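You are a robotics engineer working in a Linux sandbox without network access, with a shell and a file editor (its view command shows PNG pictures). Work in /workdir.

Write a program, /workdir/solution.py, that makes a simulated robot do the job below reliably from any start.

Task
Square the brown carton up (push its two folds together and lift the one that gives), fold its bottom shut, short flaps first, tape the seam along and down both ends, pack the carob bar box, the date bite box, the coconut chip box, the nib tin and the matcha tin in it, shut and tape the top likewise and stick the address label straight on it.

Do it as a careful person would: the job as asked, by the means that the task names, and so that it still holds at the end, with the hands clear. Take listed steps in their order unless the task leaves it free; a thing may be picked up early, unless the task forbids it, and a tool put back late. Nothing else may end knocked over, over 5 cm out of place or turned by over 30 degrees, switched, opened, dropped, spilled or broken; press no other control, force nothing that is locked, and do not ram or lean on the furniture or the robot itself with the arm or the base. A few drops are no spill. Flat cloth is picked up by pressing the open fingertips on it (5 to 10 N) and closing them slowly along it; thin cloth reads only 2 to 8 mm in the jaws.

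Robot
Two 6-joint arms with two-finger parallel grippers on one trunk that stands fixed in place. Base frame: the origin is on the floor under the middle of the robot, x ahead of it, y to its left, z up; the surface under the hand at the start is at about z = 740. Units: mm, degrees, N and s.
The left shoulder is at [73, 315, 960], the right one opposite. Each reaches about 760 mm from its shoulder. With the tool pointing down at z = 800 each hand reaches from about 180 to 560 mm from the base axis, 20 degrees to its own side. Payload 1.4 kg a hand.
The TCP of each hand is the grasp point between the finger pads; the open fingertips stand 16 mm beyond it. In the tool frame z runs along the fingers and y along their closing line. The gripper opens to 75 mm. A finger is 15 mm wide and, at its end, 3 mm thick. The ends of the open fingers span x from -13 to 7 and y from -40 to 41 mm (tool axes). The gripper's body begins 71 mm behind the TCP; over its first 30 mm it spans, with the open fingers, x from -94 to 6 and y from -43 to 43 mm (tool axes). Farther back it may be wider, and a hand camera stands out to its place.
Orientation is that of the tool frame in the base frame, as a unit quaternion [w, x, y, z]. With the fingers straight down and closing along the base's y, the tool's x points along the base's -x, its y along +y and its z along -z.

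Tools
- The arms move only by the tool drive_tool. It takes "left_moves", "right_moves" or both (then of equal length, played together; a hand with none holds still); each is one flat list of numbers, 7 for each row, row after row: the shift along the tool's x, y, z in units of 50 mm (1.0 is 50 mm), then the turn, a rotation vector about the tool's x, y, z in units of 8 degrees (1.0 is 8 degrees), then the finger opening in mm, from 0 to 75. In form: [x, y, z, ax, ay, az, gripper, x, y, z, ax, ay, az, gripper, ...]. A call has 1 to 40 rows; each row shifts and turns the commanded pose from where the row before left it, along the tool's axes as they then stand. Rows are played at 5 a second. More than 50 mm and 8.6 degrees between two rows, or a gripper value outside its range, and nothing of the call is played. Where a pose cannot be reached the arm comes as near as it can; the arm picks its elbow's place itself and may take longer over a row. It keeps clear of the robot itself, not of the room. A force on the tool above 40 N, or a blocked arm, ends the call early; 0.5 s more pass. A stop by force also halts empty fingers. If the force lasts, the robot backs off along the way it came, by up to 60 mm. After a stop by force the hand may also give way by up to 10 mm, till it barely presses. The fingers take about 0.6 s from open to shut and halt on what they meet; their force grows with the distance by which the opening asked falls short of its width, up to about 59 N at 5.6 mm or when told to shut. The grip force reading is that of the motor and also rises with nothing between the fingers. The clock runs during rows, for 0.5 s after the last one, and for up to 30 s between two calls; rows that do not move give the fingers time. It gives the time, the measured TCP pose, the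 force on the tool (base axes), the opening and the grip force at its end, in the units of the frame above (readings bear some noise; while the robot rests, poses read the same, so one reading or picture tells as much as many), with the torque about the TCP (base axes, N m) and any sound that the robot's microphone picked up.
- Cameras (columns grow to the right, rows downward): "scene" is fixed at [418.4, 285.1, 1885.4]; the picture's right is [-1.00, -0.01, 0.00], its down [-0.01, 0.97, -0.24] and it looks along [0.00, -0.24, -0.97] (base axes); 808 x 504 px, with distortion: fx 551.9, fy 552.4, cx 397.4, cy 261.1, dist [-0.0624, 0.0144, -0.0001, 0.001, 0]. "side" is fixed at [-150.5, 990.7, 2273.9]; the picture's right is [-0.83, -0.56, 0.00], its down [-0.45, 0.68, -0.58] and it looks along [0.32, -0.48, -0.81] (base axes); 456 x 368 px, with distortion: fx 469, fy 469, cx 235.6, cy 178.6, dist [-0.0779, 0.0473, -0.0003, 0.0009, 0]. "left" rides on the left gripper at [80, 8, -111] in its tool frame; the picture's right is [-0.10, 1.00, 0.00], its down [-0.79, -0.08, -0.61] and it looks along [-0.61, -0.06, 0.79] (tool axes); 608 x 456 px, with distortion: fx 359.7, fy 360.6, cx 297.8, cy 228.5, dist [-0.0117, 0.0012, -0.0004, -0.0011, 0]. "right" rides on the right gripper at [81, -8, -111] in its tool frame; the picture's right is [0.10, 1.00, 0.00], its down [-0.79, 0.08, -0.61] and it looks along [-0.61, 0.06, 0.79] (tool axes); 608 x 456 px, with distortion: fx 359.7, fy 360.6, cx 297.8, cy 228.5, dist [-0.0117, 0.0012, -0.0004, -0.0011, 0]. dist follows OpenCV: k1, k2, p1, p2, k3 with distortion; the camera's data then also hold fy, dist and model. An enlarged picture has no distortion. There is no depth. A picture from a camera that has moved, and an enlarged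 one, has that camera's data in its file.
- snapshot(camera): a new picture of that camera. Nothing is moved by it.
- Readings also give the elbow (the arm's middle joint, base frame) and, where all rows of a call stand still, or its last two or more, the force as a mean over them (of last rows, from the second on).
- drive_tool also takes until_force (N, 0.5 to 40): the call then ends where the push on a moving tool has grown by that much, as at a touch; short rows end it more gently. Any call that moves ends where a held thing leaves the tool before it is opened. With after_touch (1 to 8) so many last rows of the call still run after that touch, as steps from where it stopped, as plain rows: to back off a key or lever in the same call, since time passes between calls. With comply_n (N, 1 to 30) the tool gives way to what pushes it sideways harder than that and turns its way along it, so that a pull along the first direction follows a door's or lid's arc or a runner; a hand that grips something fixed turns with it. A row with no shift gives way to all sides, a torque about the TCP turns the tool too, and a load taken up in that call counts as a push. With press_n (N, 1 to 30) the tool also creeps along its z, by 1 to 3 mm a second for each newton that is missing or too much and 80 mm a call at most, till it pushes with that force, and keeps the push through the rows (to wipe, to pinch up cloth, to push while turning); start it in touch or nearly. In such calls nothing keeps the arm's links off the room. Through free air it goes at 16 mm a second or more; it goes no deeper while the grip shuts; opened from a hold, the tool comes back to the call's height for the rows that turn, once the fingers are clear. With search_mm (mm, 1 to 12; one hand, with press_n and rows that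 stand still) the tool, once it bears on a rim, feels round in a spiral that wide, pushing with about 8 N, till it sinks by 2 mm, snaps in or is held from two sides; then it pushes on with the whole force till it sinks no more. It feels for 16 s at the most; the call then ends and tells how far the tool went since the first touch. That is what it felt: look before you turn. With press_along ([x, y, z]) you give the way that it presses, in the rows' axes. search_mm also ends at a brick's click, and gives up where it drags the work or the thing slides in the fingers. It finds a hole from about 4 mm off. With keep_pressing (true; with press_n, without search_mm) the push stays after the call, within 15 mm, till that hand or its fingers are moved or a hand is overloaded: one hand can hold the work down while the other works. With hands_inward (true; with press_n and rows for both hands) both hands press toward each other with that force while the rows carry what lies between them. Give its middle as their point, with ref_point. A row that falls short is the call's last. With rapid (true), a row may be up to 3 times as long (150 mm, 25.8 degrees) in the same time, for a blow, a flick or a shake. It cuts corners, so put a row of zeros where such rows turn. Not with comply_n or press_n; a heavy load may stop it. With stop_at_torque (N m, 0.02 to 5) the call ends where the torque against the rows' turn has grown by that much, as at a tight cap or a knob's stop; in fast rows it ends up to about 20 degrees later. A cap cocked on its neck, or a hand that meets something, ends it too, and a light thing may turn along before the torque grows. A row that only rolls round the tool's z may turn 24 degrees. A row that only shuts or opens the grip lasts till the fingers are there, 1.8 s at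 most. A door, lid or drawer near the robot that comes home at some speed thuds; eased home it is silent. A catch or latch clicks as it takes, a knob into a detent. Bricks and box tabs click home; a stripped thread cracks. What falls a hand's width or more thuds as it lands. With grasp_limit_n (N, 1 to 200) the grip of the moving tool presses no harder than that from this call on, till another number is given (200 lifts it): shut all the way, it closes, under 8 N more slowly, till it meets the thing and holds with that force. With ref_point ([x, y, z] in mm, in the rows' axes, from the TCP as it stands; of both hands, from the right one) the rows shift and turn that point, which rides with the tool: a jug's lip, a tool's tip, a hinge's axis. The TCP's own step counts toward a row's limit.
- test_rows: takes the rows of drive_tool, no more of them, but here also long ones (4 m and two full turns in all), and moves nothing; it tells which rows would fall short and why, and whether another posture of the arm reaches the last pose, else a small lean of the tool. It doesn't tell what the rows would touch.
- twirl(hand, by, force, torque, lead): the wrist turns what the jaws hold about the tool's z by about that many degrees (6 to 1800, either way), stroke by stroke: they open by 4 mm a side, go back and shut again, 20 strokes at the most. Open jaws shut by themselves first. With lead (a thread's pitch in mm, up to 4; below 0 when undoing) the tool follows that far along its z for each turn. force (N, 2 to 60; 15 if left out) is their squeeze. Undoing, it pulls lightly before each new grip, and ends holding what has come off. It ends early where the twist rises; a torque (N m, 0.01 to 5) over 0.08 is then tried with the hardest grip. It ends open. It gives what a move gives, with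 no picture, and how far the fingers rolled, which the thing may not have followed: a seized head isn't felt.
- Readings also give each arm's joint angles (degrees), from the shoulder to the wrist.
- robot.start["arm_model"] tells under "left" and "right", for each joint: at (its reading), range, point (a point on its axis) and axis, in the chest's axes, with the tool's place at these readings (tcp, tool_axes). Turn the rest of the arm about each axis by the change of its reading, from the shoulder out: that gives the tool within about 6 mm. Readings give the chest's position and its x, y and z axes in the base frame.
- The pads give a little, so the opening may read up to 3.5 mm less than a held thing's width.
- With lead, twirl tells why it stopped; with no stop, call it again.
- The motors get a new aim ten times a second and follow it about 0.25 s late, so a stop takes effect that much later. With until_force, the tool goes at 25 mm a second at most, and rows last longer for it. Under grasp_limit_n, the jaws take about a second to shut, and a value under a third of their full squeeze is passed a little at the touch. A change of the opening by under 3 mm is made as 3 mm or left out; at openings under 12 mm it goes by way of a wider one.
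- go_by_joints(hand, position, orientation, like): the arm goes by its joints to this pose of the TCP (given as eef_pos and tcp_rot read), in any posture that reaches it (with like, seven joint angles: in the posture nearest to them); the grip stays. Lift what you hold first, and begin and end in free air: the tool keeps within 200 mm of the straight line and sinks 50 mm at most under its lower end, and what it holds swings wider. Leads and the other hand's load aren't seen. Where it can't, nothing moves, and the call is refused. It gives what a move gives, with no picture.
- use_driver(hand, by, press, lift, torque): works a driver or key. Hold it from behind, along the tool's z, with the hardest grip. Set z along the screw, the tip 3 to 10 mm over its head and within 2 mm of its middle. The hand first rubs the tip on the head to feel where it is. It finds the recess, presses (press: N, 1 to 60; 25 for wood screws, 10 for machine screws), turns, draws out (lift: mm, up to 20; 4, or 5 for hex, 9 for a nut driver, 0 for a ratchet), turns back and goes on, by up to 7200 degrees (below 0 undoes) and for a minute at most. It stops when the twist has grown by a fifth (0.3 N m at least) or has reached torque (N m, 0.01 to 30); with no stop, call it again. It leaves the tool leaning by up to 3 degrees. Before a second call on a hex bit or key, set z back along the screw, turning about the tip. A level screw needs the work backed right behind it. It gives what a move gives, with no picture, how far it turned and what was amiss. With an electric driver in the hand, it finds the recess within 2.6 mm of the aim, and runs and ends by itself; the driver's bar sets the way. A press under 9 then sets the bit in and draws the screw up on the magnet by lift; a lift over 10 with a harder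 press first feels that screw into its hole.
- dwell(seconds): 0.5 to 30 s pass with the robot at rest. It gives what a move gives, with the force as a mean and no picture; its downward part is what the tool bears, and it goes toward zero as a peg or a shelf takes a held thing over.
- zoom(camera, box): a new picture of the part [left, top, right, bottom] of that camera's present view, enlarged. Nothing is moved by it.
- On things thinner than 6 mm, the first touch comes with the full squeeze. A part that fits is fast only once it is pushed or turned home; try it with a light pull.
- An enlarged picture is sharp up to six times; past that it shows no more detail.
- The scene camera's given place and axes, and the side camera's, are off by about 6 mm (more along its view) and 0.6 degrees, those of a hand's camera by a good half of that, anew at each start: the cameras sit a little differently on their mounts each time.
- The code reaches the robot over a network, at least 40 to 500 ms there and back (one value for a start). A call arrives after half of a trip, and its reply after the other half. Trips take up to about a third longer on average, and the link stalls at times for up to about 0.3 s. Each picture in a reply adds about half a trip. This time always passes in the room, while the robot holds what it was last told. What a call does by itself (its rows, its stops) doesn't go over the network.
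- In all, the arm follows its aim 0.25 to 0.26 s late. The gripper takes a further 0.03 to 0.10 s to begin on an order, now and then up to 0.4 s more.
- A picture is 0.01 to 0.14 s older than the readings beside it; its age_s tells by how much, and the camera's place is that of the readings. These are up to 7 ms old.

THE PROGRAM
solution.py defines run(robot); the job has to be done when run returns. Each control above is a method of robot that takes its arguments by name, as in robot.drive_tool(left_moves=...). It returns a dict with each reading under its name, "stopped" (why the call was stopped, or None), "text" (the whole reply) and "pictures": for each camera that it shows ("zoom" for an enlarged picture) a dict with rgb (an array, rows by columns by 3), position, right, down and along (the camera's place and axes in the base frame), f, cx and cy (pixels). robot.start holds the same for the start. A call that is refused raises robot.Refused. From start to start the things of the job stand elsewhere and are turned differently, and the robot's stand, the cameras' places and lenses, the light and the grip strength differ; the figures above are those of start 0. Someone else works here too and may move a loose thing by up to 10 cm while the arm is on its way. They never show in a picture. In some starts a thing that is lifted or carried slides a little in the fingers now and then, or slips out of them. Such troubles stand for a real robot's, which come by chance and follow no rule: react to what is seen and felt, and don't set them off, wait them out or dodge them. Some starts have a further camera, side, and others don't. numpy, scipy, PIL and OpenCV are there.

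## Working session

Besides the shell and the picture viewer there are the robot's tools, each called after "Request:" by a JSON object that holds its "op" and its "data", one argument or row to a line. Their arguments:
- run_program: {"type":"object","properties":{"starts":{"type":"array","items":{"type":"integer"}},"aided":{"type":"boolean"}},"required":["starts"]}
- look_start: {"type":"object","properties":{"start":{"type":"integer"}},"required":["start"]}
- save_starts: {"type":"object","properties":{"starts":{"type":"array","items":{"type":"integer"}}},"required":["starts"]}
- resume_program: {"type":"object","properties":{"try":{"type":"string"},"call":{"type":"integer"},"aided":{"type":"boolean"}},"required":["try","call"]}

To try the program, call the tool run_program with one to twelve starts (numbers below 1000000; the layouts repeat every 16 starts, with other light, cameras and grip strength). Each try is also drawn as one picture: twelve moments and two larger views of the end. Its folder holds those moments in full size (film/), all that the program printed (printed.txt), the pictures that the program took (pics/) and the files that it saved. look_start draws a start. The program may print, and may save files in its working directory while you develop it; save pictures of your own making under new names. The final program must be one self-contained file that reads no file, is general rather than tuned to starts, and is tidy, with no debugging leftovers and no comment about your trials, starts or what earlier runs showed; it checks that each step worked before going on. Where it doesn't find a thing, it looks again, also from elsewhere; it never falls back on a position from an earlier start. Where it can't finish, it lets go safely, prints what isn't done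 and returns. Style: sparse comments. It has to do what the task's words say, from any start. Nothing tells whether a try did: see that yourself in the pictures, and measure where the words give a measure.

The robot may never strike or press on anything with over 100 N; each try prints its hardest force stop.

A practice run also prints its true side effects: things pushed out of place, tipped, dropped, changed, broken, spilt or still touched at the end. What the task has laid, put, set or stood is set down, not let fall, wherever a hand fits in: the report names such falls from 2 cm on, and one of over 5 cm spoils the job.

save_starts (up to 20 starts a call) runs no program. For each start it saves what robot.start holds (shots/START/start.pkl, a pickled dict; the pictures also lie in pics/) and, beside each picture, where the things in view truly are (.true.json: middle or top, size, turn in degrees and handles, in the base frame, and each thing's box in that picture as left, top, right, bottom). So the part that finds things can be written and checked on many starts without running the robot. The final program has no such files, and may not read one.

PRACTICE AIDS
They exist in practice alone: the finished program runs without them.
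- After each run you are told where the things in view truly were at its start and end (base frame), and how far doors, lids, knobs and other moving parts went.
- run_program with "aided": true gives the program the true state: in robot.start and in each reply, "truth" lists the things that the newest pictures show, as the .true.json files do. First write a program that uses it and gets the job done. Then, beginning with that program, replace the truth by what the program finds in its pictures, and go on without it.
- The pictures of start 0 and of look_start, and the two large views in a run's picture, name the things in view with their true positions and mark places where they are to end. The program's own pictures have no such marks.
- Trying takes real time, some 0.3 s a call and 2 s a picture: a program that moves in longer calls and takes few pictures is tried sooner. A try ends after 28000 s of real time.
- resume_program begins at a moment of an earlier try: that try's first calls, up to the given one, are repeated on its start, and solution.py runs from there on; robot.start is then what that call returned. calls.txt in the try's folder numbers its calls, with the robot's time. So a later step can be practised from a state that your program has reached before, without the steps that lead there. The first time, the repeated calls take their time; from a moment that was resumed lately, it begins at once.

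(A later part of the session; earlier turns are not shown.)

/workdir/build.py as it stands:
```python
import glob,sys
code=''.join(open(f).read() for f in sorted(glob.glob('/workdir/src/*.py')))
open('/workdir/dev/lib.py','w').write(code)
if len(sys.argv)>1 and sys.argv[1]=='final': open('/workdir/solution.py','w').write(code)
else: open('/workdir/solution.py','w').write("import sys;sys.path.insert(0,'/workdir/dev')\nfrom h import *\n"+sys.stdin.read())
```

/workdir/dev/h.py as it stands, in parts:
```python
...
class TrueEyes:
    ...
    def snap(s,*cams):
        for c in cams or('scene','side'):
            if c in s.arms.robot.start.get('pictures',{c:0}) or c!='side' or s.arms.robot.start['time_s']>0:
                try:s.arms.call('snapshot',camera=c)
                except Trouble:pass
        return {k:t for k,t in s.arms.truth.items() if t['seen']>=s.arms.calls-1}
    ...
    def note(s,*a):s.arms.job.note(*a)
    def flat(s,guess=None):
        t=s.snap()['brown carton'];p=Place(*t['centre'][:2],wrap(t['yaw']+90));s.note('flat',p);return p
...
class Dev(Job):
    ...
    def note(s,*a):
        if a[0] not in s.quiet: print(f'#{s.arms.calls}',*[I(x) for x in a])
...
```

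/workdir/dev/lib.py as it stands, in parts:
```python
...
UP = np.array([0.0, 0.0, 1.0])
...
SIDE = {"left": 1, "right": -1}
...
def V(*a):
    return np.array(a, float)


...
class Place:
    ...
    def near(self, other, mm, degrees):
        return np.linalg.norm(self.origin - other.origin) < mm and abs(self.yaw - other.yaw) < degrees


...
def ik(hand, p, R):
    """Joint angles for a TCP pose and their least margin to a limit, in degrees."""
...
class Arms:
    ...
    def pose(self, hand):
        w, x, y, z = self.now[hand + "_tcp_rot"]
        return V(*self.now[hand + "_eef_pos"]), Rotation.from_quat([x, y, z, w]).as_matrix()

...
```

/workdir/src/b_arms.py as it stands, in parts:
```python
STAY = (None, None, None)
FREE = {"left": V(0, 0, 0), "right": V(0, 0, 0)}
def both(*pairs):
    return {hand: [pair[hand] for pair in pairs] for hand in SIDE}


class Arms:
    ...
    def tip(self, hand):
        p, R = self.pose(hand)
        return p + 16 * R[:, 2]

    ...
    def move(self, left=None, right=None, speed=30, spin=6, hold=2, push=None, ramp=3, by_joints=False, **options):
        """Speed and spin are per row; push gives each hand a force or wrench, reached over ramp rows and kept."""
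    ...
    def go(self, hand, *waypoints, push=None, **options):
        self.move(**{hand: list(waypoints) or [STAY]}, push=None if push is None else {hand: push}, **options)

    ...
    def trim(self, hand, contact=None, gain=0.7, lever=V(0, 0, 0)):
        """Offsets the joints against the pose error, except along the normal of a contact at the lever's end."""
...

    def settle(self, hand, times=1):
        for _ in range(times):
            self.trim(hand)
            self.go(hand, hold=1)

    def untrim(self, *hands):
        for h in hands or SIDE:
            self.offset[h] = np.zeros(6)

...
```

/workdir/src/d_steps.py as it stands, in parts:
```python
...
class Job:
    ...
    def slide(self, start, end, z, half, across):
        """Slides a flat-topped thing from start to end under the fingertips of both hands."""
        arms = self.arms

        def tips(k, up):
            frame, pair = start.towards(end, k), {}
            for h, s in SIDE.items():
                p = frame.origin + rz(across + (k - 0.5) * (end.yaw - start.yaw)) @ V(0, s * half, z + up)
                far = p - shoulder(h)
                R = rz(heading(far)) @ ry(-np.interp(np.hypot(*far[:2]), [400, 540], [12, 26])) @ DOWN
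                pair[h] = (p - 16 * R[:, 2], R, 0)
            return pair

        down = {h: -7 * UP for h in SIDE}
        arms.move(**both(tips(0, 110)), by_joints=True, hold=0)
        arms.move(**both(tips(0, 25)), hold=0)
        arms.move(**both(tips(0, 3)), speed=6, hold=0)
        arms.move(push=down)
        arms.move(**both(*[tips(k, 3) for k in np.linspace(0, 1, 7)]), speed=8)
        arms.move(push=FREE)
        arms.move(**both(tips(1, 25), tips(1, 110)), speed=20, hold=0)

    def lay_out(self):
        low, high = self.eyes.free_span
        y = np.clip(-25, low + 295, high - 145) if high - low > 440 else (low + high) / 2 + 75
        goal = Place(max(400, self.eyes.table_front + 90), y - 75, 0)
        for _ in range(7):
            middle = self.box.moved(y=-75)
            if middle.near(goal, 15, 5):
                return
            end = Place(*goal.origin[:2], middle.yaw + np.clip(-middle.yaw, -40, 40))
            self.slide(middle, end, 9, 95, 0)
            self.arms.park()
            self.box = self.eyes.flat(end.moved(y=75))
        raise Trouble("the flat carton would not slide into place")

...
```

```bash
cd /workdir; cat dev/core.py | head -60; cat dev/s4.py; cat mont.py; cat solution.py; cat runs/062_start9/printed.txt
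```

```text
import numpy as np
import cv2
from scipy.spatial.transform import Rotation as Rot

rad, deg = np.radians, np.degrees
UP = np.array([0.0, 0.0, 1.0])
DOWN = np.diag([-1.0, 1.0, -1.0])
SIDE = {"left": 1, "right": -1}
LOW = np.array([-148, -88, 2, -88, 2, -118.0])
HIGH = np.array([173, 118, 175, 88, 178, 118.0])


def V(*a):
    return np.array(a, float)


def unit(v):
    return np.asarray(v, float) / np.linalg.norm(v)


def turn(axis, angle):
    return Rot.from_rotvec(unit(axis) * rad(angle)).as_matrix()


def rx(a):
    c, s = np.cos(rad(a)), np.sin(rad(a))
    return np.array([[1, 0, 0], [0, c, -s], [0, s, c]])


def ry(a):
    c, s = np.cos(rad(a)), np.sin(rad(a))
    return np.array([[c, 0, s], [0, 1, 0], [-s, 0, c]])


def rz(a):
    c, s = np.cos(rad(a)), np.sin(rad(a))
    return np.array([[c, -s, 0], [s, c, 0], [0, 0, 1]])


def rotvec(R):
    return deg(Rot.from_matrix(R).as_rotvec())


def from_rotvec(v):
    return Rot.from_rotvec(rad(v)).as_matrix()


def wrap(a, period=360.0):
    return (a + period / 2) % period - period / 2


def tool(z, x):
    """Tool axes with the fingers along z and the camera's side towards x."""
    z = unit(z)
    x = unit(np.asarray(x, float) - z * (z @ x))
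    return np.column_stack([x, np.cross(z, x), z])


def ik(hand, p, R):
    """Joint angles for a TCP pose and their least margin to a limit, in degrees."""
import sys;sys.path.insert(0,'/workdir/dev')
from st import *
from scipy.optimize import minimize
def fine(g=0):
    w=g/2;P=[chain(V(-44,0,-166),V(-44,0,-120),3,33),chain(V(-20,0,-125),V(65,0,-113),6,7),[[80,0,-111,21]]]
    for s in(1,-1):
        P+=[chain(V(-86,s*35,-80),V(-2,s*35,-80),6,9),chain(V(-86,s*35,-95),V(-2,s*35,-95),4,9),
            chain(V(4,s*(w+2),-5),V(2,s*(w+23),-66),5,3,5),chain(V(-20,s*(w+2),-5),V(-42,s*(w+10),-42),3,3,4),chain(V(-42,s*(w+10),-42),V(-88,s*(w+23),-68),3,4)]
    return np.vstack(P)
def short_case(h,c,yaw,z,a,x,A):
    s=SIDE[h];C=rz(yaw);o=V(*c,740+z);r=np.interp(a,[0,45,80,156],[55,62,52,50]);y,zz=flap_point(111.7,s,a,r,6)
    p,R=tip(V(x,y,zz),A);B=placed(fine(),p,R)
    g=min(box_gap(B,V(k*76.7,0,-10),np.eye(3),V(2,111,90)) for k in(1,-1))
    yy,z2=flap_point(111.7,s,a,37.7,0);F=rx(s*a)
    g2=min(box_gap(B,V(0,yy,z2),F,V(75,1.7,37.7)),box_gap(B,V(0,s*111.7,-50),np.eye(3),V(75,2,50)))
    g3=np.min(s*B[:,1]-B[:,3])
    return ik(h,o+C@p,C@R)[1],g,g2,g3
if __name__=='__main__':
  for h in ('right',):
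    for z in(173,100):
      for a in(0,45,90,125,156):
        res=[]
        for roll in range(0,360,45):
            def f(v):
                A=ry(-v[0])@rx(v[1])@DOWN@rz(v[2]);m=np.min([short_case(h,c,y,z,a,v[3],A) for c,y in(((455,-10),63),((445,-30),57))],0)
                return -min(m[0]/2,m[1]+5,m[2]*2,m[3],12)+.02*abs(v[3])+.01*abs(v[0])
            r=minimize(f,[15,10,roll,10],method='Nelder-Mead',options=dict(maxfev=250,initial_simplex=V(15,10,roll,10)+np.vstack([np.zeros(4),15*np.eye(4)])));res.append((r.fun,*r.x))
        res.sort();print(h,z,a,*[I(r) for r in res[:4]],sep=' | ')
import sys,glob,os
from PIL import Image,ImageDraw
# mont.py cols width names...   (names relative to the newest run unless they hold a slash)
run=os.environ.get('RUN') or sorted(glob.glob('/workdir/runs/*'))[-1]
cols,w=int(sys.argv[1]),int(sys.argv[2]);fs=[]
for n in sys.argv[3:]:
    fs+=sorted(glob.glob(n if '/' in n else f'{run}/{n}.png'))
ims=[Image.open(f).convert('RGB') for f in fs]
ims=[i.resize((w,round(i.height*w/i.width)),Image.LANCZOS) for i in ims]
h=max(i.height for i in ims);rows=-(-len(ims)//cols)
W=Image.new('RGB',(cols*w,rows*h))
for k,(i,f) in enumerate(zip(ims,fs)):
    W.paste(i,((k%cols)*w,(k//cols)*h));ImageDraw.Draw(W).text(((k%cols)*w+3,(k//cols)*h+2),os.path.basename(f)[:-4],fill=(255,255,0),stroke_width=1,stroke_fill=(0,0,0))
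W.save('/workdir/pics/m.png');print(run,W.size)
import sys;sys.path.insert(0,'/workdir/dev')
from h import *
def run(robot):
    j=Dev(robot);j.do('survey','lay_out','square','stand','fold_short','fold_long')
#3 span -361,186 254
#5 flat 396,-24,-9
#7 gun 451,-451,23 0
== survey done #7 t2
#17 flat 397,-25,-7
#27 flat 397,-25,-7
#37 flat 399,-25,-6
#47 flat 399,-25,-6
#57 flat 399,-25,-5
#67 flat 400,-26,-5
#77 flat 400,-25,-5
Traceback (most recent call last):
  File "solution.py", line 4, in run
    j=Dev(robot);j.do('survey','lay_out','square','stand','fold_short','fold_long')
                 ~~~~^^^^^^^^^^^^^^^^^^^^^^^^^^^^^^^^^^^^^^^^^^^^^^^^^^^^^^^^^^^^^^
  File "/workdir/dev/h.py", line 87, in do
    getattr(s,n)();s.save();print(f"== {n} done #{s.arms.calls} t{s.arms.now['time_s']:.0f}")
    ~~~~~~~~~~~~^^
  File "/workdir/dev/lib.py", line 374, in lay_out
    raise Trouble("the flat carton would not slide into place")
lib.Trouble: the flat carton would not slide into place
```

```bash
cd /workdir; grep -n "def " dev/st.py | head -60; grep -n -A14 "^def gun_axes" dev/*.py | head -60; grep -n -A14 "^def take_gun" dev/st.py | tail -16; sed -n '/^def project/,/^def trunk/p' dev/core.py | head -70
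```

```text
2:def seq(*L): return {h:[x[h] for x in L] for h in L[0]}
3:def inward(C,F,down=0): return {h:C@V(0,-s*F,-down) for h,s in SIDE.items()}
5:def ready(b):
7:def tip_of(b,h): p,R=b.pose(h);return p+R@V(0,0,16)
8:def fold_tips(o,C,gap,z,lean=10):
10:def seat(b,o,C,lean=10):
14:def square(b,o,yaw,o2):
24:    def pose(t):
28:    def stop(t):
32:    def swing(t0,t1,H,hold=0):
58:def clamp(c,C,p,gap,lam=50):
60:def carry(b,c,C,p0,c2,C2,p1,clear,F=10):
70:def seam_yaw(K): return deg(np.arctan2(-K[0,1],K[1,1]))
72:def gun_axes(psi,g):
74:def gun_pose(P,psi,g,grasp):
76:def gun_grasp(d,x=-38,flip=180): return V(x,-17.5,0),ry(d-90)@DOWN@rz(flip)
77:def gun_true(b,cam='right'):
79:def at(o,yaw,grasp,dz=0,g=None):
81:def turn_gun(b,o,y0,y1):
90:def take_gun(b,o,y,G):
96:def stand(b,c,yaw,c2,yaw2,look=False):
111:def flap_point(half,s,a,r,off=6):
114:def fold_short(b,c,C,z,top=138):
116:    def W(a,out=0,up=0):
125:def fold_long(b,c,C,z):
127:    def W(a,out=0,up=0):
135:def fold_short(b,c,C,z,top=138):
137:    def W(a,out=0,up=0):
146:def fold_flaps(b,c,C,z,look=False):
148:    def W(a,out=0,up=0):
153:    def show(n):
159:    def two(x,zz,t):
166:    def near(a,out=0,up=0):
172:def fold_long(b,c,C,z,look=False):
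174:    def W(a,out=0,up=0):
184:def hold_shut(b,c,C,z,y,F=16):
188:def fold_long(b,c,C,z,look=False):
191:    def W(h,a,out=0,up=0):
209:def fold_long(b,c,C,z,look=False):
213:    def W(h,a,out=0,up=0):
232:def turn_gun(b,o,y0,o1,y1):
240:def shut_pose(c,C,z,y,g=75,tilt=45): return tip(V(c[0],c[1],z)+C@V(0,y,0),C@rx(-tilt)@DOWN@rz(90),g)
241:def hold_shut(b,c,C,z,y,F=16):
245:def pose_error(b,h):
247:def trim(b,h,n=None,gain=0.7,rot=True):
252:def settle(b,h,n=None,k=3,tag=None):
254:def tapes(b):
257:def trim(b,h,n=None,gain=0.7):
262:def untrim(b,h): b.mem.setdefault('trim',{k:np.zeros(6) for k in SIDE})[h]=np.zeros(6)
263:def settle(b,h,n=None,k=3,tag=None):
265:def gun_go(b,L,psi,G,F=V(0,0,0),**kw):
268:def roller(b,G):
270:def gun_runner(b,c,yaw,G,cam='side',spot=(80,890)):
272:    def go(L,F,tag,name=None,**kw):
277:def side_on(n,lam,phi,sign):
279:def clamp_plan(path,half,lams=(45,55,65)):
294:def clamp_at(A,c,yaw,gap,up=0): return {h:tip(c+rz(yaw)@V(0,s*(113.5+gap),up),rz(yaw)@A[h],0) for h,s in SIDE.items()}
295:def grab(b,A,c,yaw,F):
301:def let_go(b,A,c,yaw):
304:def move_box(b,c,yaw,c2,yaw2,F=14,lift=0):
dev/st.py:72:def gun_axes(psi,g):
dev/st.py-73-    t=rz(psi)@V(1,0,0);return np.column_stack([-UP,-t,np.cross(UP,t)])@rz(-g)
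dev/st.py-74-def gun_pose(P,psi,g,grasp):
dev/st.py-75-    A=gun_axes(psi,g);return (np.array(P,float)+A@(grasp[0]-ROLLER),A@grasp[1])
dev/st.py-76-def gun_grasp(d,x=-38,flip=180): return V(x,-17.5,0),ry(d-90)@DOWN@rz(flip)
dev/st.py-77-def gun_true(b,cam='right'):
dev/st.py-78-    b.snap(cam);t=b.truth['red tape gun'];print('    gun',I(t['centre']),t['yaw'],t['tilt'],t['handles'],'old'*(t['seen']<b.calls));return V(*t['centre']),t['yaw']
dev/st.py-79-def at(o,yaw,grasp,dz=0,g=None):
dev/st.py-80-    return (o+rz(yaw)@grasp[0]+UP*dz,rz(yaw)@grasp[1])+(() if g is None else (g,))
dev/st.py-81-def turn_gun(b,o,y0,y1):
dev/st.py-82-    G=gun_grasp(72,-52,0);hub=V(37,8.5,0);o1=o+(rz(y0)-rz(y1))@hub
dev/st.py-83-    b.path(right=[at(o,y0,G,110,60)],joint=True,hold=0)
dev/st.py-84-    b.path(right=[at(o,y0,G,30)],hold=0);b.path(right=[at(o,y0,G,0)],v=10)
dev/st.py-85-    b.go('right',g=0,hold=4,tag='grip')
dev/st.py-86-    b.path(right=[at(o,y0,G,22)],v=6,push={'right':V(0,0,3)},tag='lift');gun_true(b)
90:def take_gun(b,o,y,G):
91-    b.path(right=[at(o,y,G,120,60)],joint=True,w=8,hold=0)
92-    b.path(right=[at(o,y,G,30)],hold=0);b.path(right=[at(o,y,G,0)],v=10)
93-    b.go('right',g=0,hold=4,tag='grip')
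94-    b.path(right=[at(o,y,G,30)],v=6,push={'right':V(0,0,4)},tag='lift');gun_true(b)
95-    b.path(right=[at(o,y,G,150)],hold=0)
96-def stand(b,c,yaw,c2,yaw2,look=False):
97-    C,C2=rz(yaw),rz(yaw2);edge=c+C@V(-125.5,0,76)
98-    A=lambda C,p:C@ry(-p)@DOWN@rz(-90)
99-    R=A(C,45);u=R[:,2];w=C@unit(V(1,0,1));t=edge+40*u+20*w
100-    b.path(right=[tip(t-90*u+UP*40,R,75)],joint=True,hold=0)
101-    b.path(right=[tip(t-60*u,R),tip(t,R)],v=15,tag='in')
102-    b.path(right=[tip(t+72*w,R)],v=12,hold=0);b.go('right',g=0,hold=3,tag='grip')
103-    if look:true_box(b);b.view('scene',c,260,'s0')
104-    H=lambda x,z,C,p:tip(V(*c2[:2],740+z)+C2@V(x,0,0)-35*A(C,p)[:,2],A(C,p))
def project(c, P):
    d = np.asarray(P, float) - c["position"]
    z = np.maximum(d @ c["along"], 1e-3)
    x, y = d @ c["right"] / z, d @ c["down"] / z
    if c.get("dist") is not None:
        k1, k2, p1, p2, k3 = c["dist"]
        r = np.minimum(x * x + y * y, 2.5)
        g = 1 + k1 * r + k2 * r * r + k3 * r ** 3
        x, y = x * g + 2 * p1 * x * y + p2 * (r + 2 * x * x), y * g + p1 * (r + 2 * y * y) + 2 * p2 * x * y
    return np.stack([c["cx"] + c["f"] * x, c["cy"] + c.get("fy", c["f"]) * y], -1)


def rays(c, uv):
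    uv = np.asarray(uv, float)
    n = np.stack([(uv[..., 0] - c["cx"]) / c["f"], (uv[..., 1] - c["cy"]) / c.get("fy", c["f"])], -1)
    if c.get("dist") is not None:
        n = cv2.undistortPoints(n.reshape(-1, 1, 2), np.eye(3), np.asarray(c["dist"], float)).reshape(n.shape)
    return n[..., :1] * c["right"] + n[..., 1:] * c["down"] + c["along"]


def on_plane(c, uv, z):
    d = rays(c, uv)
    return c["position"] + d * ((z - c["position"][2]) / d[..., 2:])


def jacobian(hand, q):
    """TCP velocity (m) and spin for one radian of each joint."""
    p, R = links(hand, q)[4:]
    J = np.zeros((6, 6))
    for i in range(6):
        p1, R1 = links(hand, q + 0.01 * np.eye(6)[i])[4:]
        D = R1 @ R.T
        J[:, i] = np.r_[(p1 - p) / 1000, D[2, 1], D[0, 2], D[1, 0]] / rad(0.01)
    return J


def chain(a, b, n, r0, r1=None):
    return np.column_stack([np.linspace(a, b, n), np.linspace(r0, r0 if r1 is None else r1, n)])


def placed(balls, p, R):
    return np.column_stack([p + balls[:, :3] @ R.T, balls[:, 3]])


def hand_balls(g=0):
    w = g / 2
    parts = [chain(V(-44, 0, -166), V(-44, 0, -120), 3, 33), chain(V(-20, 0, -125), V(65, 0, -113), 4, 7),
             [[80, 0, -111, 19]]]
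    for s in (1, -1):
        parts += [chain(V(-76, s * 25, -86), V(-12, s * 25, -86), 3, 20),
                  chain(V(-3, s * (w + 2), 11), V(-8, s * (w + 14), -62), 5, 6, 14),
                  chain(V(-22, s * (w + 5), -15), V(-72, s * (w + 14), -64), 4, 8, 14)]
    return np.vstack(parts)


def arm_balls(hand, p, R, g=0):
    a, b, c, w, p, R = links(hand, ik(hand, p, R)[0])
    return np.vstack([chain(a, b, 6, 42), chain(b, c, 6, 42, 36), chain(c, w, 3, 36), placed(hand_balls(g), p, R)])


def gap(A, B):
    return np.min(np.linalg.norm(A[:, None, :3] - B[None, :, :3], axis=2) - A[:, None, 3] - B[None, :, 3])


def box_gap(A, centre, axes, half):
    d = np.abs((A[:, :3] - centre) @ axes) - half
    return np.min(np.linalg.norm(np.maximum(d, 0), axis=1) + np.minimum(d.max(1), 0) - A[:, 3])


def trunk_gap(A):
```

View /workdir/start0/pics/000_scene.png

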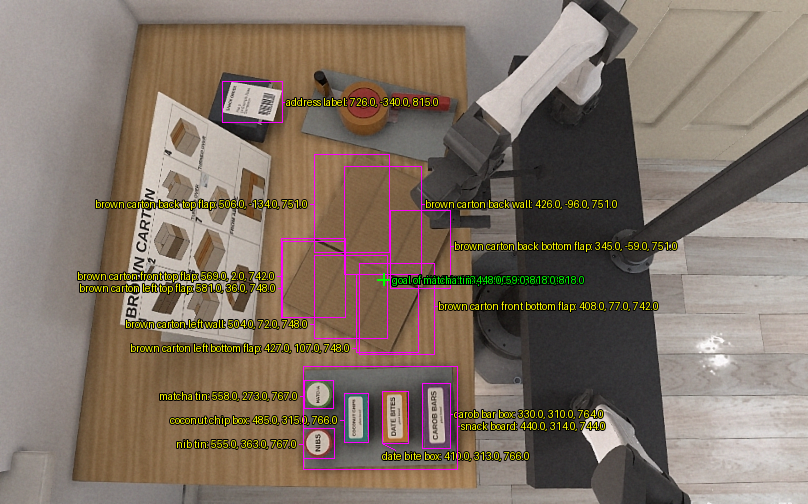

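```bash
cd /workdir; for r in 057 059; do echo == $r; cat runs/${r}_start9/printed.txt | head -40; ls runs/${r}_start9; done; ls runs | tail -12
```

```text
== 057
resumed at 226 err 0.7
4,134,-60 -50 
0,134,-63 -43 
0,135,-61 -37 snap
8,138,-51 -30 
-1,150,-60 -28 
-4,160,-66 -28 
-5,168,-68 -29 
-7,183,-73 -29 
-7,198,-73 -28 
    box 465,-16,865 seam 63 roll 0 top [   0    0 -100] n 8 bb90 fb90 lb90 rb91 lw89 rw89
a.pkl
a.png
b.pkl
b.png
calls.txt
film
film.png
pics
printed.txt
solution.py
state.pkl
== 059
resumed at 338 err 0.8
45 open 23,-15,2 0,1,1,2,3,5,7,9,13,13 box -9,0,0
45 shut 23,-17,3 2,4,6,8,9,11,12,14,14 box 9,-2,0
30 open -4,0,-6 0,0,1,2,3,3,3,4,4,4 box -4,2,0
45 open 14,-8,8 2,4,5,7,9,9,11,13,14 box 9,-1,0
calls.txt
film
film.png
pics
printed.txt
solution.py
state.pkl
051_start9
052_start9
053_start9
054_start9
055_start9
056_start9
057_start9
058_start9
059_start9
060_start9
061_start9
062_start9
```

```bash
cd /workdir; python - <<'E'
import re
p='src/b_arms.py';s=open(p).read()
s=s.replace('''    def settle(self, hand, times=1):
        for _ in range(times):
            self.trim(hand)
            self.go(hand, hold=1)
''','''    def settle(self, *hands, times=1, contact=None):
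        for _ in range(times):
            for h in hands:
                self.trim(h, contact)
            self.move(**{h: [STAY] for h in hands}, hold=1)
''')
open(p,'w').write(s)
p='src/d_steps.py';s=open(p).read()
s=s.replace('''        arms.move(**both(*[tips(k, 3) for k in np.linspace(0, 1, 7)]), speed=8)
        arms.move(push=FREE)
''','''        for part in np.linspace(0, 1, 7)[1:].reshape(2, 3):
            arms.move(**both(*[tips(k, 3) for k in part]), speed=8)
            arms.settle(*SIDE, contact=UP)
        arms.settle(*SIDE, times=2, contact=UP)
        self.note("slid", *[arms.tip(h) - arms.aim[h][0] - 16 * arms.aim[h][1][:, 2] for h in SIDE])
        arms.untrim()
        arms.move(push=FREE)
''')
open(p,'w').write(s)
E
python build.py <<'E'
def run(robot):
    j=Dev(robot);j.do('survey','lay_out','square','stand','fold_short','fold_long')
E
```

```text
(no output)
```

Request:
{"op": "run_program", "data": {
  "starts": [9],
  "aided": true
}}

```text
start 9: the program crashed; ended at 146 s after 112 calls; force stops 0; side effects: none; picture: runs/063_start9/film.png
truly, at the start (base frame, mm): brown carton middle [396.0, -24.0, 742.0], turned -99.0 degrees; carob bar box middle [319.0, 270.0, 764.0], turned -92.0 degrees; brown carton inside top [352.0, -18.0, 818.0], turned -99.0 degrees; date bite box middle [399.0, 267.0, 766.0], turned -92.0 degrees; coconut chip box middle [474.0, 265.0, 766.0], turned -92.0 degrees; nib tin middle [547.0, 308.0, 767.0], turned -92.0 degrees; matcha tin middle [544.0, 218.0, 767.0], turned -92.0 degrees; address label middle [749.0, -386.0, 815.0], turned -64.0 degrees; brown carton front bottom flap middle [308.0, -11.0, 742.0], turned to 0.0 degrees (shut 90.0, open 0.0); brown carton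 left bottom flap middle [317.0, 23.0, 748.0], turned to 0.0 degrees (shut 90.0, open 0.0); brown carton back bottom flap middle [285.0, -159.0, 751.0], turned to 0.0 degrees (shut 90.0, open 0.0); brown carton left wall middle [401.0, 10.0, 748.0], turned to 2.0 degrees (shut 90.0, open 0.0); brown carton back wall middle [373.0, -172.0, 751.0], turned to 178.0 degrees (shut 90.0, open 0.0); brown carton front top flap middle [484.0, -38.0, 742.0], turned to 0.0 degrees (shut 90.0, open 0.0); brown carton left top flap middle [485.0, -3.0, 748.0], turned to 0.0 degrees (shut 90.0, open 0.0); brown carton back top flap middle [461.0, -186.0, 751.0], turned to 0.0 degrees (shut 90.0, open 0.0)
truly, at the end (base frame, mm): brown carton middle [401.0, -25.0, 742.0], turned -96.0 degrees; carob bar box middle [319.0, 270.0, 764.0], turned -92.0 degrees; brown carton inside top [356.0, -20.0, 818.0], turned -96.0 degrees; date bite box middle [399.0, 267.0, 766.0], turned -92.0 degrees; coconut chip box middle [474.0, 265.0, 766.0], turned -92.0 degrees; nib tin middle [547.0, 308.0, 767.0], turned -92.0 degrees; matcha tin middle [544.0, 218.0, 767.0], turned -92.0 degrees; address label middle [749.0, -386.0, 815.0], turned -64.0 degrees; snack board middle [429.0, 266.0, 744.0], turned -92.0 degrees; red tape gun middle [451.0, -451.0, 777.0], turned 23.0 degrees; brown carton right wall middle [382.0, -209.0, 744.0], turned to 2.0 degrees (shut 90.0, open 0.0); brown carton back bottom flap middle [297.0, -165.0, 751.0], turned to 0.0 degrees (shut 90.0, open 0.0); tape gun board middle [451.0, -444.0, 744.0], turned -77.0 degrees; brown carton back wall middle [385.0, -174.0, 751.0], turned to 178.0 degrees (shut 90.0, open 0.0); brown carton right top flap middle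 [466.0, -218.0, 744.0], turned to -0.0 degrees (shut 90.0, open 0.0); brown carton back top flap middle [474.0, -183.0, 751.0], turned to 0.0 degrees (shut 90.0, open 0.0)
truly, parts that move: brown carton front bottom flap turns from 90 (shut) to 0 (open) degrees: 0 at the start, 0 to 0 on the way, 0 at the end; brown carton left bottom flap turns from 90 (shut) to 0 (open) degrees: 0 at the start, 0 to 0 on the way, 0 at the end; brown carton back bottom flap turns from 90 (shut) to 0 (open) degrees: 0 at the start, 0 to 0 on the way, 0 at the end; brown carton left wall turns from 90 (shut) to 0 (open) degrees: 2 at the start, 2 to 2 on the way, 2 at the end; brown carton back wall turns from 90 (shut) to 0 (open) degrees: 178 at the start, 178 to 178 on the way, 178 at the end; brown carton front top flap turns from 90 (shut) to 0 (open) degrees: 0 at the start, 0 to 0 on the way, 0 at the end; brown carton left top flap turns from 90 (shut) to 0 (open) degrees: 0 at the start, 0 to 0 on the way, 0 at the end; brown carton back top flap turns from 90 (shut) to 0 (open) degrees: 0 at the start, 0 to 0 on the way, 0 at the end
#3 span -361,186 254
#5 flat 396,-24,-9
#7 gun 451,-451,23 0
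== survey done #7 t2
#17 slid -5,2,0 -29,-2,-1
#22 flat 397,-25,-8
#32 slid -4,1,0 -26,-3,-1
#37 flat 398,-25,-8
#47 slid -4,1,0 -25,-3,-1
#52 flat 399,-25,-7
#62 slid -3,2,0 -21,-4,-1
#67 flat 399,-25,-7
#77 slid -3,1,1 -22,-4,-1
#82 flat 400,-25,-7
#92 slid -3,1,1 -22,-4,-1
#97 flat 400,-25,-6
#107 slid -3,2,1 -18,-4,-1
#112 flat 401,-25,-6
Traceback (most recent call last):
  File "solution.py", line 4, in run
    j=Dev(robot);j.do('survey','lay_out','square','stand','fold_short','fold_long')
                 ~~~~^^^^^^^^^^^^^^^^^^^^^^^^^^^^^^^^^^^^^^^^^^^^^^^^^^^^^^^^^^^^^^
  File "/workdir/dev/h.py", line 87, in do
    getattr(s,n)();s.save();print(f"== {n} done #{s.arms.calls} t{s.arms.now['time_s']:.0f}")
    ~~~~~~~~~~~~^^
  File "/workdir/dev/lib.py", line 380, in lay_out
    raise Trouble("the flat carton would not slide into place")
lib.Trouble: the flat carton would not slide into place
```

```bash
cd /workdir; ls runs/063_start9/film | head -20; sed -n 8,24p runs/063_start9/calls.txt | cut -c1-200; python mont.py 2 560 'runs/063_start9/film/0[23]*'
```

```text
00_0s.png
01_3s.png
02_20s.png
03_29s.png
04_43s.png
05_61s.png
06_75s.png
07_90s.png
08_104s.png
09_117s.png
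10_132s.png
11_146s.png
8 6.1 s drive_tool
9 7.3 s drive_tool
10 8.6 s drive_tool
11 9.8 s drive_tool
12 11.4 s drive_tool
13 12.4 s drive_tool
14 13.9 s drive_tool
15 14.9 s drive_tool
16 16.2 s drive_tool
17 17.2 s drive_tool
18 18.4 s drive_tool
19 20.3 s drive_tool
20 23.1 s drive_tool
21 23.2 s snapshot
22 23.3 s snapshot
23 26.5 s drive_tool
24 27.7 s drive_tool
/workdir/runs/063_start9 (1120, 350)
```

View /workdir/runs/063_start9/film.png

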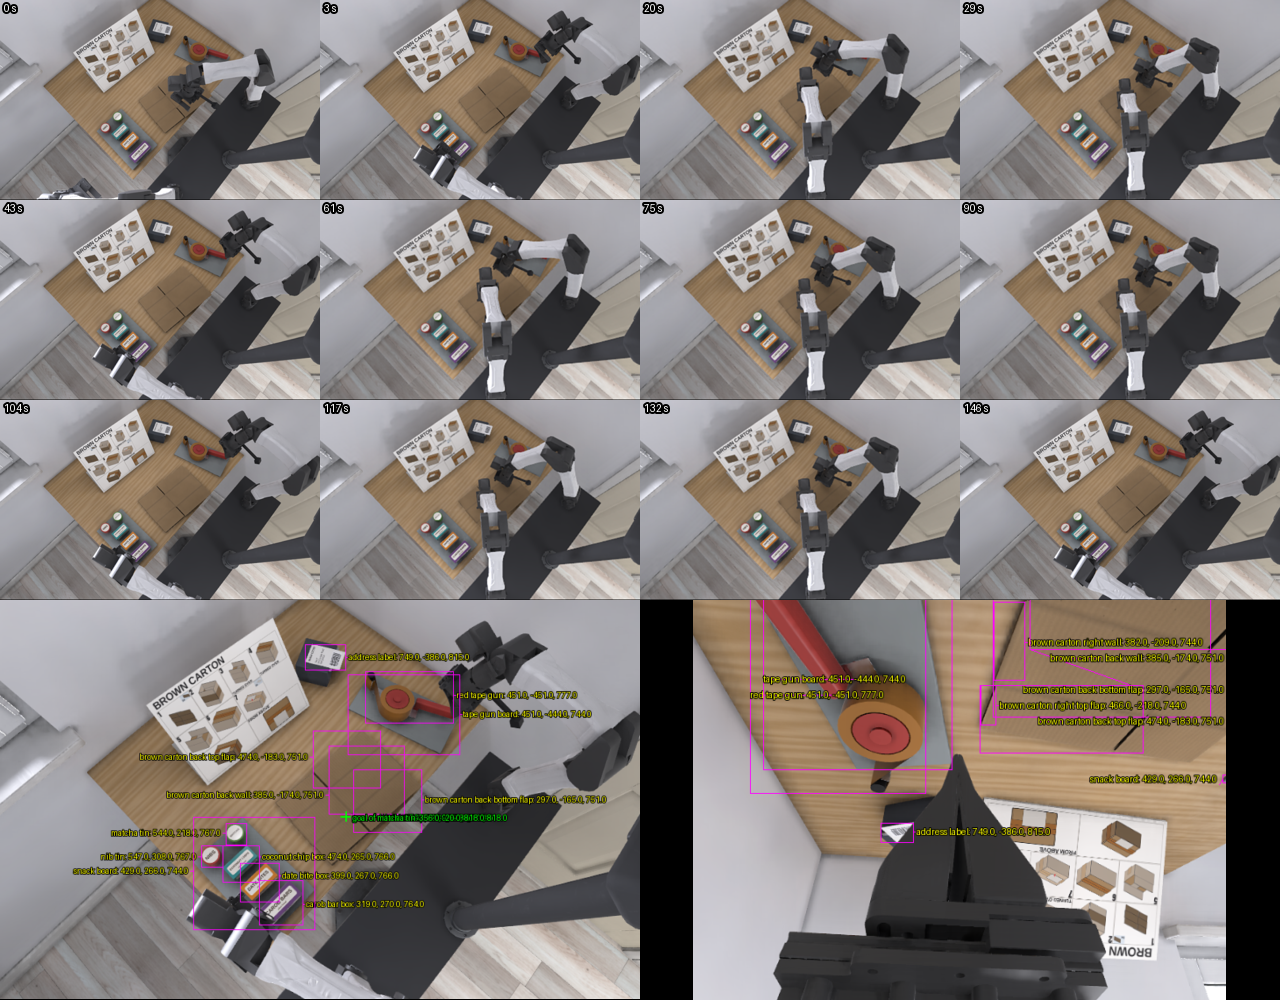

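```bash
cd /workdir; python build.py <<'E'
def run(robot):
    j=Dev(robot);a=j.arms
    def show(t):
        j.note(t,*[x for h in SIDE for x in ('|',a.tip(h)-a.aim[h][0]-16*a.aim[h][1][:,2],'F',V(*a.now[h+'_wrist_force']),'q',ik(h,*a.pose(h))[0]-ik(h,*a.aim[h])[0])])
    show('start')
    for f in (0,2,4,6,8):
        a.move(push={'right':V(f,0,-5),'left':V(0,0,-5)},hold=3);show(str(f));j.eyes.flat()
    a.move(push={'right':V(0,0,-5),'left':V(0,0,-5)},hold=3);show('z')
    for f in (2,4,6):
        a.move(push={'right':V(-f,0,-5),'left':V(0,0,-5)},hold=3);show(str(-f));j.eyes.flat()
E
```

```text
(no output)
```

Request:
{"op": "resume_program", "data": {
  "try": "063_start9",
  "call": 11,
  "aided": true
}}

```text
start 9: the program ran to its end; ended at 24 s after 25 calls; force stops 0; side effects: parcel back is still touched; parcel left is still touched; picture: runs/064_start9/film.png
truly, at the start (base frame, mm): brown carton middle [396.0, -24.0, 742.0], turned -99.0 degrees; carob bar box middle [319.0, 270.0, 764.0], turned -92.0 degrees; brown carton inside top [352.0, -18.0, 818.0], turned -99.0 degrees; date bite box middle [399.0, 267.0, 766.0], turned -92.0 degrees; coconut chip box middle [474.0, 265.0, 766.0], turned -92.0 degrees; nib tin middle [547.0, 308.0, 767.0], turned -92.0 degrees; matcha tin middle [544.0, 218.0, 767.0], turned -92.0 degrees; address label middle [749.0, -386.0, 815.0], turned -64.0 degrees; brown carton front bottom flap middle [308.0, -11.0, 742.0], turned to 0.0 degrees (shut 90.0, open 0.0); brown carton left bottom flap middle [317.0, 23.0, 748.0], turned to 0.0 degrees (shut 90.0, open 0.0); brown carton back bottom flap middle [285.0, -159.0, 751.0], turned to 0.0 degrees (shut 90.0, open 0.0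); brown carton left wall middle [401.0, 10.0, 748.0], turned to 2.0 degrees (shut 90.0, open 0.0); brown carton back wall middle [373.0, -172.0, 751.0], turned to 178.0 degrees (shut 90.0, open 0.0); brown carton front top flap middle [484.0, -38.0, 742.0], turned to 0.0 degrees (shut 90.0, open 0.0); brown carton left top flap middle [485.0, -3.0, 748.0], turned to 0.0 degrees (shut 90.0, open 0.0); brown carton back top flap middle [461.0, -186.0, 751.0], turned to 0.0 degrees (shut 90.0, open 0.0)
truly, at the end (base frame, mm): brown carton middle [396.0, -24.0, 742.0], turned -99.0 degrees; carob bar box middle [319.0, 270.0, 764.0], turned -92.0 degrees; brown carton inside top [352.0, -18.0, 818.0], turned -99.0 degrees; date bite box middle [399.0, 267.0, 766.0], turned -92.0 degrees; coconut chip box middle [474.0, 265.0, 766.0], turned -92.0 degrees; nib tin middle [547.0, 308.0, 767.0], turned -92.0 degrees; matcha tin middle [544.0, 218.0, 767.0], turned -92.0 degrees; address label middle [749.0, -386.0, 815.0], turned -64.0 degrees; brown carton left wall middle [401.0, 10.0, 748.0], turned to 2.0 degrees (shut 90.0, open 0.0); brown carton back wall middle [373.0, -173.0, 751.0], turned to 178.0 degrees (shut 90.0, open 0.0); brown carton left bottom flap middle [318.0, 23.0, 748.0], turned to 0.0 degrees (shut 90.0, open 0.0); brown carton front bottom flap middle [308.0, -11.0, 742.0], turned to 0.0 degrees (shut 90.0, open 0.0); brown carton back top flap middle [461.0, -186.0, 751.0], turned to 0.0 degrees (shut 90.0, open 0.0); brown carton back bottom flap middle [286.0, -159.0, 751.0], turned to 0.0 degrees (shut 90.0, open 0.0); brown carton left top flap middle [485.0, -3.0, 748.0], turned to 0.0 degrees (shut 90.0, open 0.0); brown carton front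 top flap middle [484.0, -38.0, 742.0], turned to 0.0 degrees (shut 90.0, open 0.0)
truly, parts that move: brown carton front bottom flap turns from 90 (shut) to 0 (open) degrees: 0 at the start, 0 to 0 on the way, 0 at the end; brown carton left bottom flap turns from 90 (shut) to 0 (open) degrees: 0 at the start, 0 to 0 on the way, 0 at the end; brown carton back bottom flap turns from 90 (shut) to 0 (open) degrees: 0 at the start, 0 to 0 on the way, 0 at the end; brown carton left wall turns from 90 (shut) to 0 (open) degrees: 2 at the start, 2 to 2 on the way, 2 at the end; brown carton back wall turns from 90 (shut) to 0 (open) degrees: 178 at the start, 178 to 178 on the way, 178 at the end; brown carton front top flap turns from 90 (shut) to 0 (open) degrees: 0 at the start, 0 to 0 on the way, 0 at the end; brown carton left top flap turns from 90 (shut) to 0 (open) degrees: 0 at the start, 0 to 0 on the way, 0 at the end; brown carton back top flap turns from 90 (shut) to 0 (open) degrees: 0 at the start, 0 to 0 on the way, 0 at the end
resumed at 11 err 0.6
#11 start | -6,0,0 F 2,-2,12 q 0,0,1,0,0,0 | -3,0,0 F -1,-1,12 q 0,0,0,1,0,0
#12 0 | -6,0,0 F 0,-1,12 q 0,-1,1,0,0,0 | -3,-1,1 F -4,-1,12 q 0,0,0,1,0,0
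#14 flat 396,-24,-9
#15 2 | -6,0,1 F 0,0,11 q 0,-1,1,0,0,0 | -3,-1,1 F -1,-1,11 q 0,0,0,0,0,0
#17 flat 396,-24,-9
#18 4 | -6,0,1 F 0,0,11 q 0,0,1,0,0,0 | -2,-2,1 F -2,0,8 q 0,0,0,0,1,0
#20 flat 396,-24,-9
#21 6 | -6,0,1 F 0,0,10 q 0,0,1,0,0,0 | -2,-2,1 F -6,-1,8 q 0,0,0,0,1,0
#23 flat 396,-24,-9
#24 8 | -6,0,1 F 1,0,10 q 0,0,1,0,0,0 | -1,-2,1 F -9,-1,6 q 0,0,0,0,1,0
#26 flat 396,-24,-9
#27 z | -6,0,1 F 0,0,11 q 0,0,1,0,0,0 | -3,0,1 F 0,-1,9 q 0,0,0,0,0,0
#28 -2 | -6,0,1 F -1,0,11 q 0,0,1,0,0,0 | -3,0,0 F 2,-1,11 q 0,0,0,0,0,0
#30 flat 396,-24,-9
#31 -4 | -6,0,1 F -1,-1,11 q 0,0,1,0,0,0 | -4,0,0 F 3,0,13 q 0,0,1,0,0,0
#33 flat 396,-24,-9
#34 -6 | -6,0,1 F 0,1,11 q 0,0,1,0,0,0 | -5,1,0 F 1,-1,14 q 0,0,1,0,0,0
#36 flat 396,-24,-9
```

```bash
cd /workdir; python build.py <<'E'
def run(robot):
    j=Dev(robot);a=j.arms
    def show(t):
        j.eyes.snap('scene');c=a.truth['brown carton']
        j.note(t,*[x for h in SIDE for x in ('|',a.tip(h)-a.aim[h][0]-16*a.aim[h][1][:,2],'F',V(*a.now[h+'_wrist_force']))],'| c',V(*c['centre'][:2],c['yaw']+90))
    def sh(l,r,t,pl=V(0,0,0),pr=V(0,0,0)):
        a.move(left=[(a.aim['left'][0]+l,None,None)],right=[(a.aim['right'][0]+r,None,None)],speed=6,push={'left':pl-3*UP,'right':pr-3*UP});show(t)
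    X,Y=V(1,0,0),V(0,1,0)
    sh(0*X,0*X,'0')
    for i in range(3): sh(15*X,15*X,'+x',2*X,2*X)
    for i in range(3): sh(-15*X,-15*X,'-x',-2*X,-2*X)
    for i in range(3): sh(-15*X,15*X,'rot',-2*X,2*X)
    for i in range(2): sh(0*X,0*X,'rot',-(4+2*i)*X,(4+2*i)*X)
    for i in range(2): sh(15*Y,15*Y,'+y',2*Y,2*Y)
E
```

```text
(no output)
```

Request:
{"op": "resume_program", "data": {
  "try": "063_start9",
  "call": 11,
  "aided": true
}}

```text
start 9: the program ran to its end; ended at 33 s after 28 calls; force stops 0; side effects: parcel back is still touched; parcel left is still touched; picture: runs/065_start9/film.png
truly, at the start (base frame, mm): brown carton middle [396.0, -24.0, 742.0], turned -99.0 degrees; carob bar box middle [319.0, 270.0, 764.0], turned -92.0 degrees; brown carton inside top [352.0, -18.0, 818.0], turned -99.0 degrees; date bite box middle [399.0, 267.0, 766.0], turned -92.0 degrees; coconut chip box middle [474.0, 265.0, 766.0], turned -92.0 degrees; nib tin middle [547.0, 308.0, 767.0], turned -92.0 degrees; matcha tin middle [544.0, 218.0, 767.0], turned -92.0 degrees; address label middle [749.0, -386.0, 815.0], turned -64.0 degrees; brown carton front bottom flap middle [308.0, -11.0, 742.0], turned to 0.0 degrees (shut 90.0, open 0.0); brown carton left bottom flap middle [317.0, 23.0, 748.0], turned to 0.0 degrees (shut 90.0, open 0.0); brown carton back bottom flap middle [285.0, -159.0, 751.0], turned to 0.0 degrees (shut 90.0, open 0.0); brown carton left wall middle [401.0, 10.0, 748.0], turned to 2.0 degrees (shut 90.0, open 0.0); brown carton back wall middle [373.0, -172.0, 751.0], turned to 178.0 degrees (shut 90.0, open 0.0); brown carton front top flap middle [484.0, -38.0, 742.0], turned to 0.0 degrees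 (shut 90.0, open 0.0); brown carton left top flap middle [485.0, -3.0, 748.0], turned to 0.0 degrees (shut 90.0, open 0.0); brown carton back top flap middle [461.0, -186.0, 751.0], turned to 0.0 degrees (shut 90.0, open 0.0)
truly, at the end (base frame, mm): brown carton middle [371.0, 0.0, 742.0], turned -82.0 degrees; carob bar box middle [319.0, 270.0, 764.0], turned -92.0 degrees; brown carton inside top [326.0, -6.0, 818.0], turned -82.0 degrees; date bite box middle [399.0, 267.0, 766.0], turned -92.0 degrees; coconut chip box middle [474.0, 265.0, 766.0], turned -92.0 degrees; nib tin middle [547.0, 308.0, 767.0], turned -92.0 degrees; matcha tin middle [544.0, 218.0, 767.0], turned -92.0 degrees; address label middle [749.0, -386.0, 815.0], turned -64.0 degrees; brown carton left wall middle [366.0, 35.0, 748.0], turned to 2.0 degrees (shut 90.0, open 0.0); brown carton back wall middle [391.0, -148.0, 751.0], turned to 178.0 degrees (shut 90.0, open 0.0); brown carton back top flap middle [479.0, -136.0, 751.0], turned to 0.0 degrees (shut 90.0, open 0.0); brown carton left bottom flap middle [282.0, 23.0, 748.0], turned to 0.0 degrees (shut 90.0, open 0.0); brown carton front bottom flap middle [283.0, -12.0, 742.0], turned to 0.0 degrees (shut 90.0, open 0.0); brown carton left top flap middle [450.0, 47.0, 748.0], turned to 0.0 degrees (shut 90.0, open 0.0); brown carton front top flap middle [459.0, 12.0, 742.0], turned to 0.0 degrees (shut 90.0, open 0.0); brown carton back bottom flap middle [303.0, -160.0, 751.0], turned to 0.0 degrees (shut 90.0, open 0.0)
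truly, parts that move: brown carton front bottom flap turns from 90 (shut) to 0 (open) degrees: 0 at the start, 0 to 0 on the way, 0 at the end; brown carton left bottom flap turns from 90 (shut) to 0 (open) degrees: 0 at the start, 0 to 0 on the way, 0 at the end; brown carton back bottom flap turns from 90 (shut) to 0 (open) degrees: 0 at the start, 0 to 0 on the way, 0 at the end; brown carton left wall turns from 90 (shut) to 0 (open) degrees: 2 at the start, 2 to 2 on the way, 2 at the end; brown carton back wall turns from 90 (shut) to 0 (open) degrees: 178 at the start, 178 to 178 on the way, 178 at the end; brown carton front top flap turns from 90 (shut) to 0 (open) degrees: 0 at the start, 0 to 0 on the way, 0 at the end; brown carton left top flap turns from 90 (shut) to 0 (open) degrees: 0 at the start, 0 to 0 on the way, 0 at the end; brown carton back top flap turns from 90 (shut) to 0 (open) degrees: 0 at the start, 0 to 0 on the way, 0 at the end
resumed at 11 err 0.6
#13 0 | -6,0,1 F 0,2,10 | -3,-1,1 F -1,0,10 | c 396,-24,-9
#15 +x | -7,2,1 F -7,4,5 | -7,-2,1 F -7,-1,4 | c 407,-24,-9
#17 +x | -6,2,1 F -8,5,5 | -7,-1,1 F -8,-1,6 | c 421,-25,-10
#19 +x | -5,2,1 F -9,4,5 | -8,-1,1 F -8,0,5 | c 435,-25,-11
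#21 -x | 7,-2,3 F 7,-4,2 | 5,2,2 F 5,-1,3 | c 435,-25,-11
#23 -x | 7,-3,3 F 7,-3,3 | 9,1,2 F 6,1,2 | c 423,-24,-9
#25 -x | 7,-3,3 F 7,-3,2 | 10,2,2 F 6,0,3 | c 409,-24,-9
#27 rot | 5,-2,3 F 6,-3,3 | 1,-1,1 F -7,-1,4 | c 397,-22,-4
#29 rot | 5,-3,3 F 7,-4,3 | -2,1,1 F -7,0,4 | c 385,-20,3
#31 rot | 5,-5,3 F 6,-3,2 | -5,3,1 F -8,0,5 | c 374,-21,9
#33 rot | 2,-6,3 F 5,-2,3 | -1,2,2 F -7,-1,3 | c 373,-21,10
#35 rot | 0,-7,3 F 6,-2,3 | 16,1,4 F -5,0,1 | c 371,-21,10
#37 +y | 3,-9,3 F 2,-6,2 | 7,2,2 F -3,-4,4 | c 370,-14,9
#39 +y | 4,-8,2 F 3,-7,2 | 2,1,2 F -4,-6,4 | c 371,0,8
```

```bash
cd /workdir; python - <<'E'
p='src/d_steps.py';s=open(p).read()
a=s.index("        down = {h: -7 * UP");b=s.index("        arms.move(push=FREE)\n        arms.move(**both(tips(1, 25)")
s=s[:a]+'''        arms.move(**both(tips(0, 110)), by_joints=True, hold=0)
        arms.move(**both(tips(0, 25)), hold=0)
        arms.move(**both(tips(0, 3)), speed=6, hold=0)
        arms.move(push={h: -4 * UP for h in SIDE})
        way = {h: tips(1, 0)[h][0] - tips(0, 0)[h][0] for h in SIDE}
        push = {h: 3 * w / max(np.linalg.norm(w), 10) - 3.5 * UP for h, w in way.items()}
        arms.move(**both(*[tips(k, 3) for k in np.linspace(0, 1, 7)[1:]]), speed=7, push=push, hold=3)
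'''+s[b:]
s=s.replace("middle.near(goal, 15, 5)","middle.near(goal, 15, 6)")
open(p,'w').write(s)
E
python build.py <<'E'
def run(robot):
    j=Dev(robot);j.do('survey','lay_out','square','stand','fold_short','fold_long')
E
```

```text
(no output)
```

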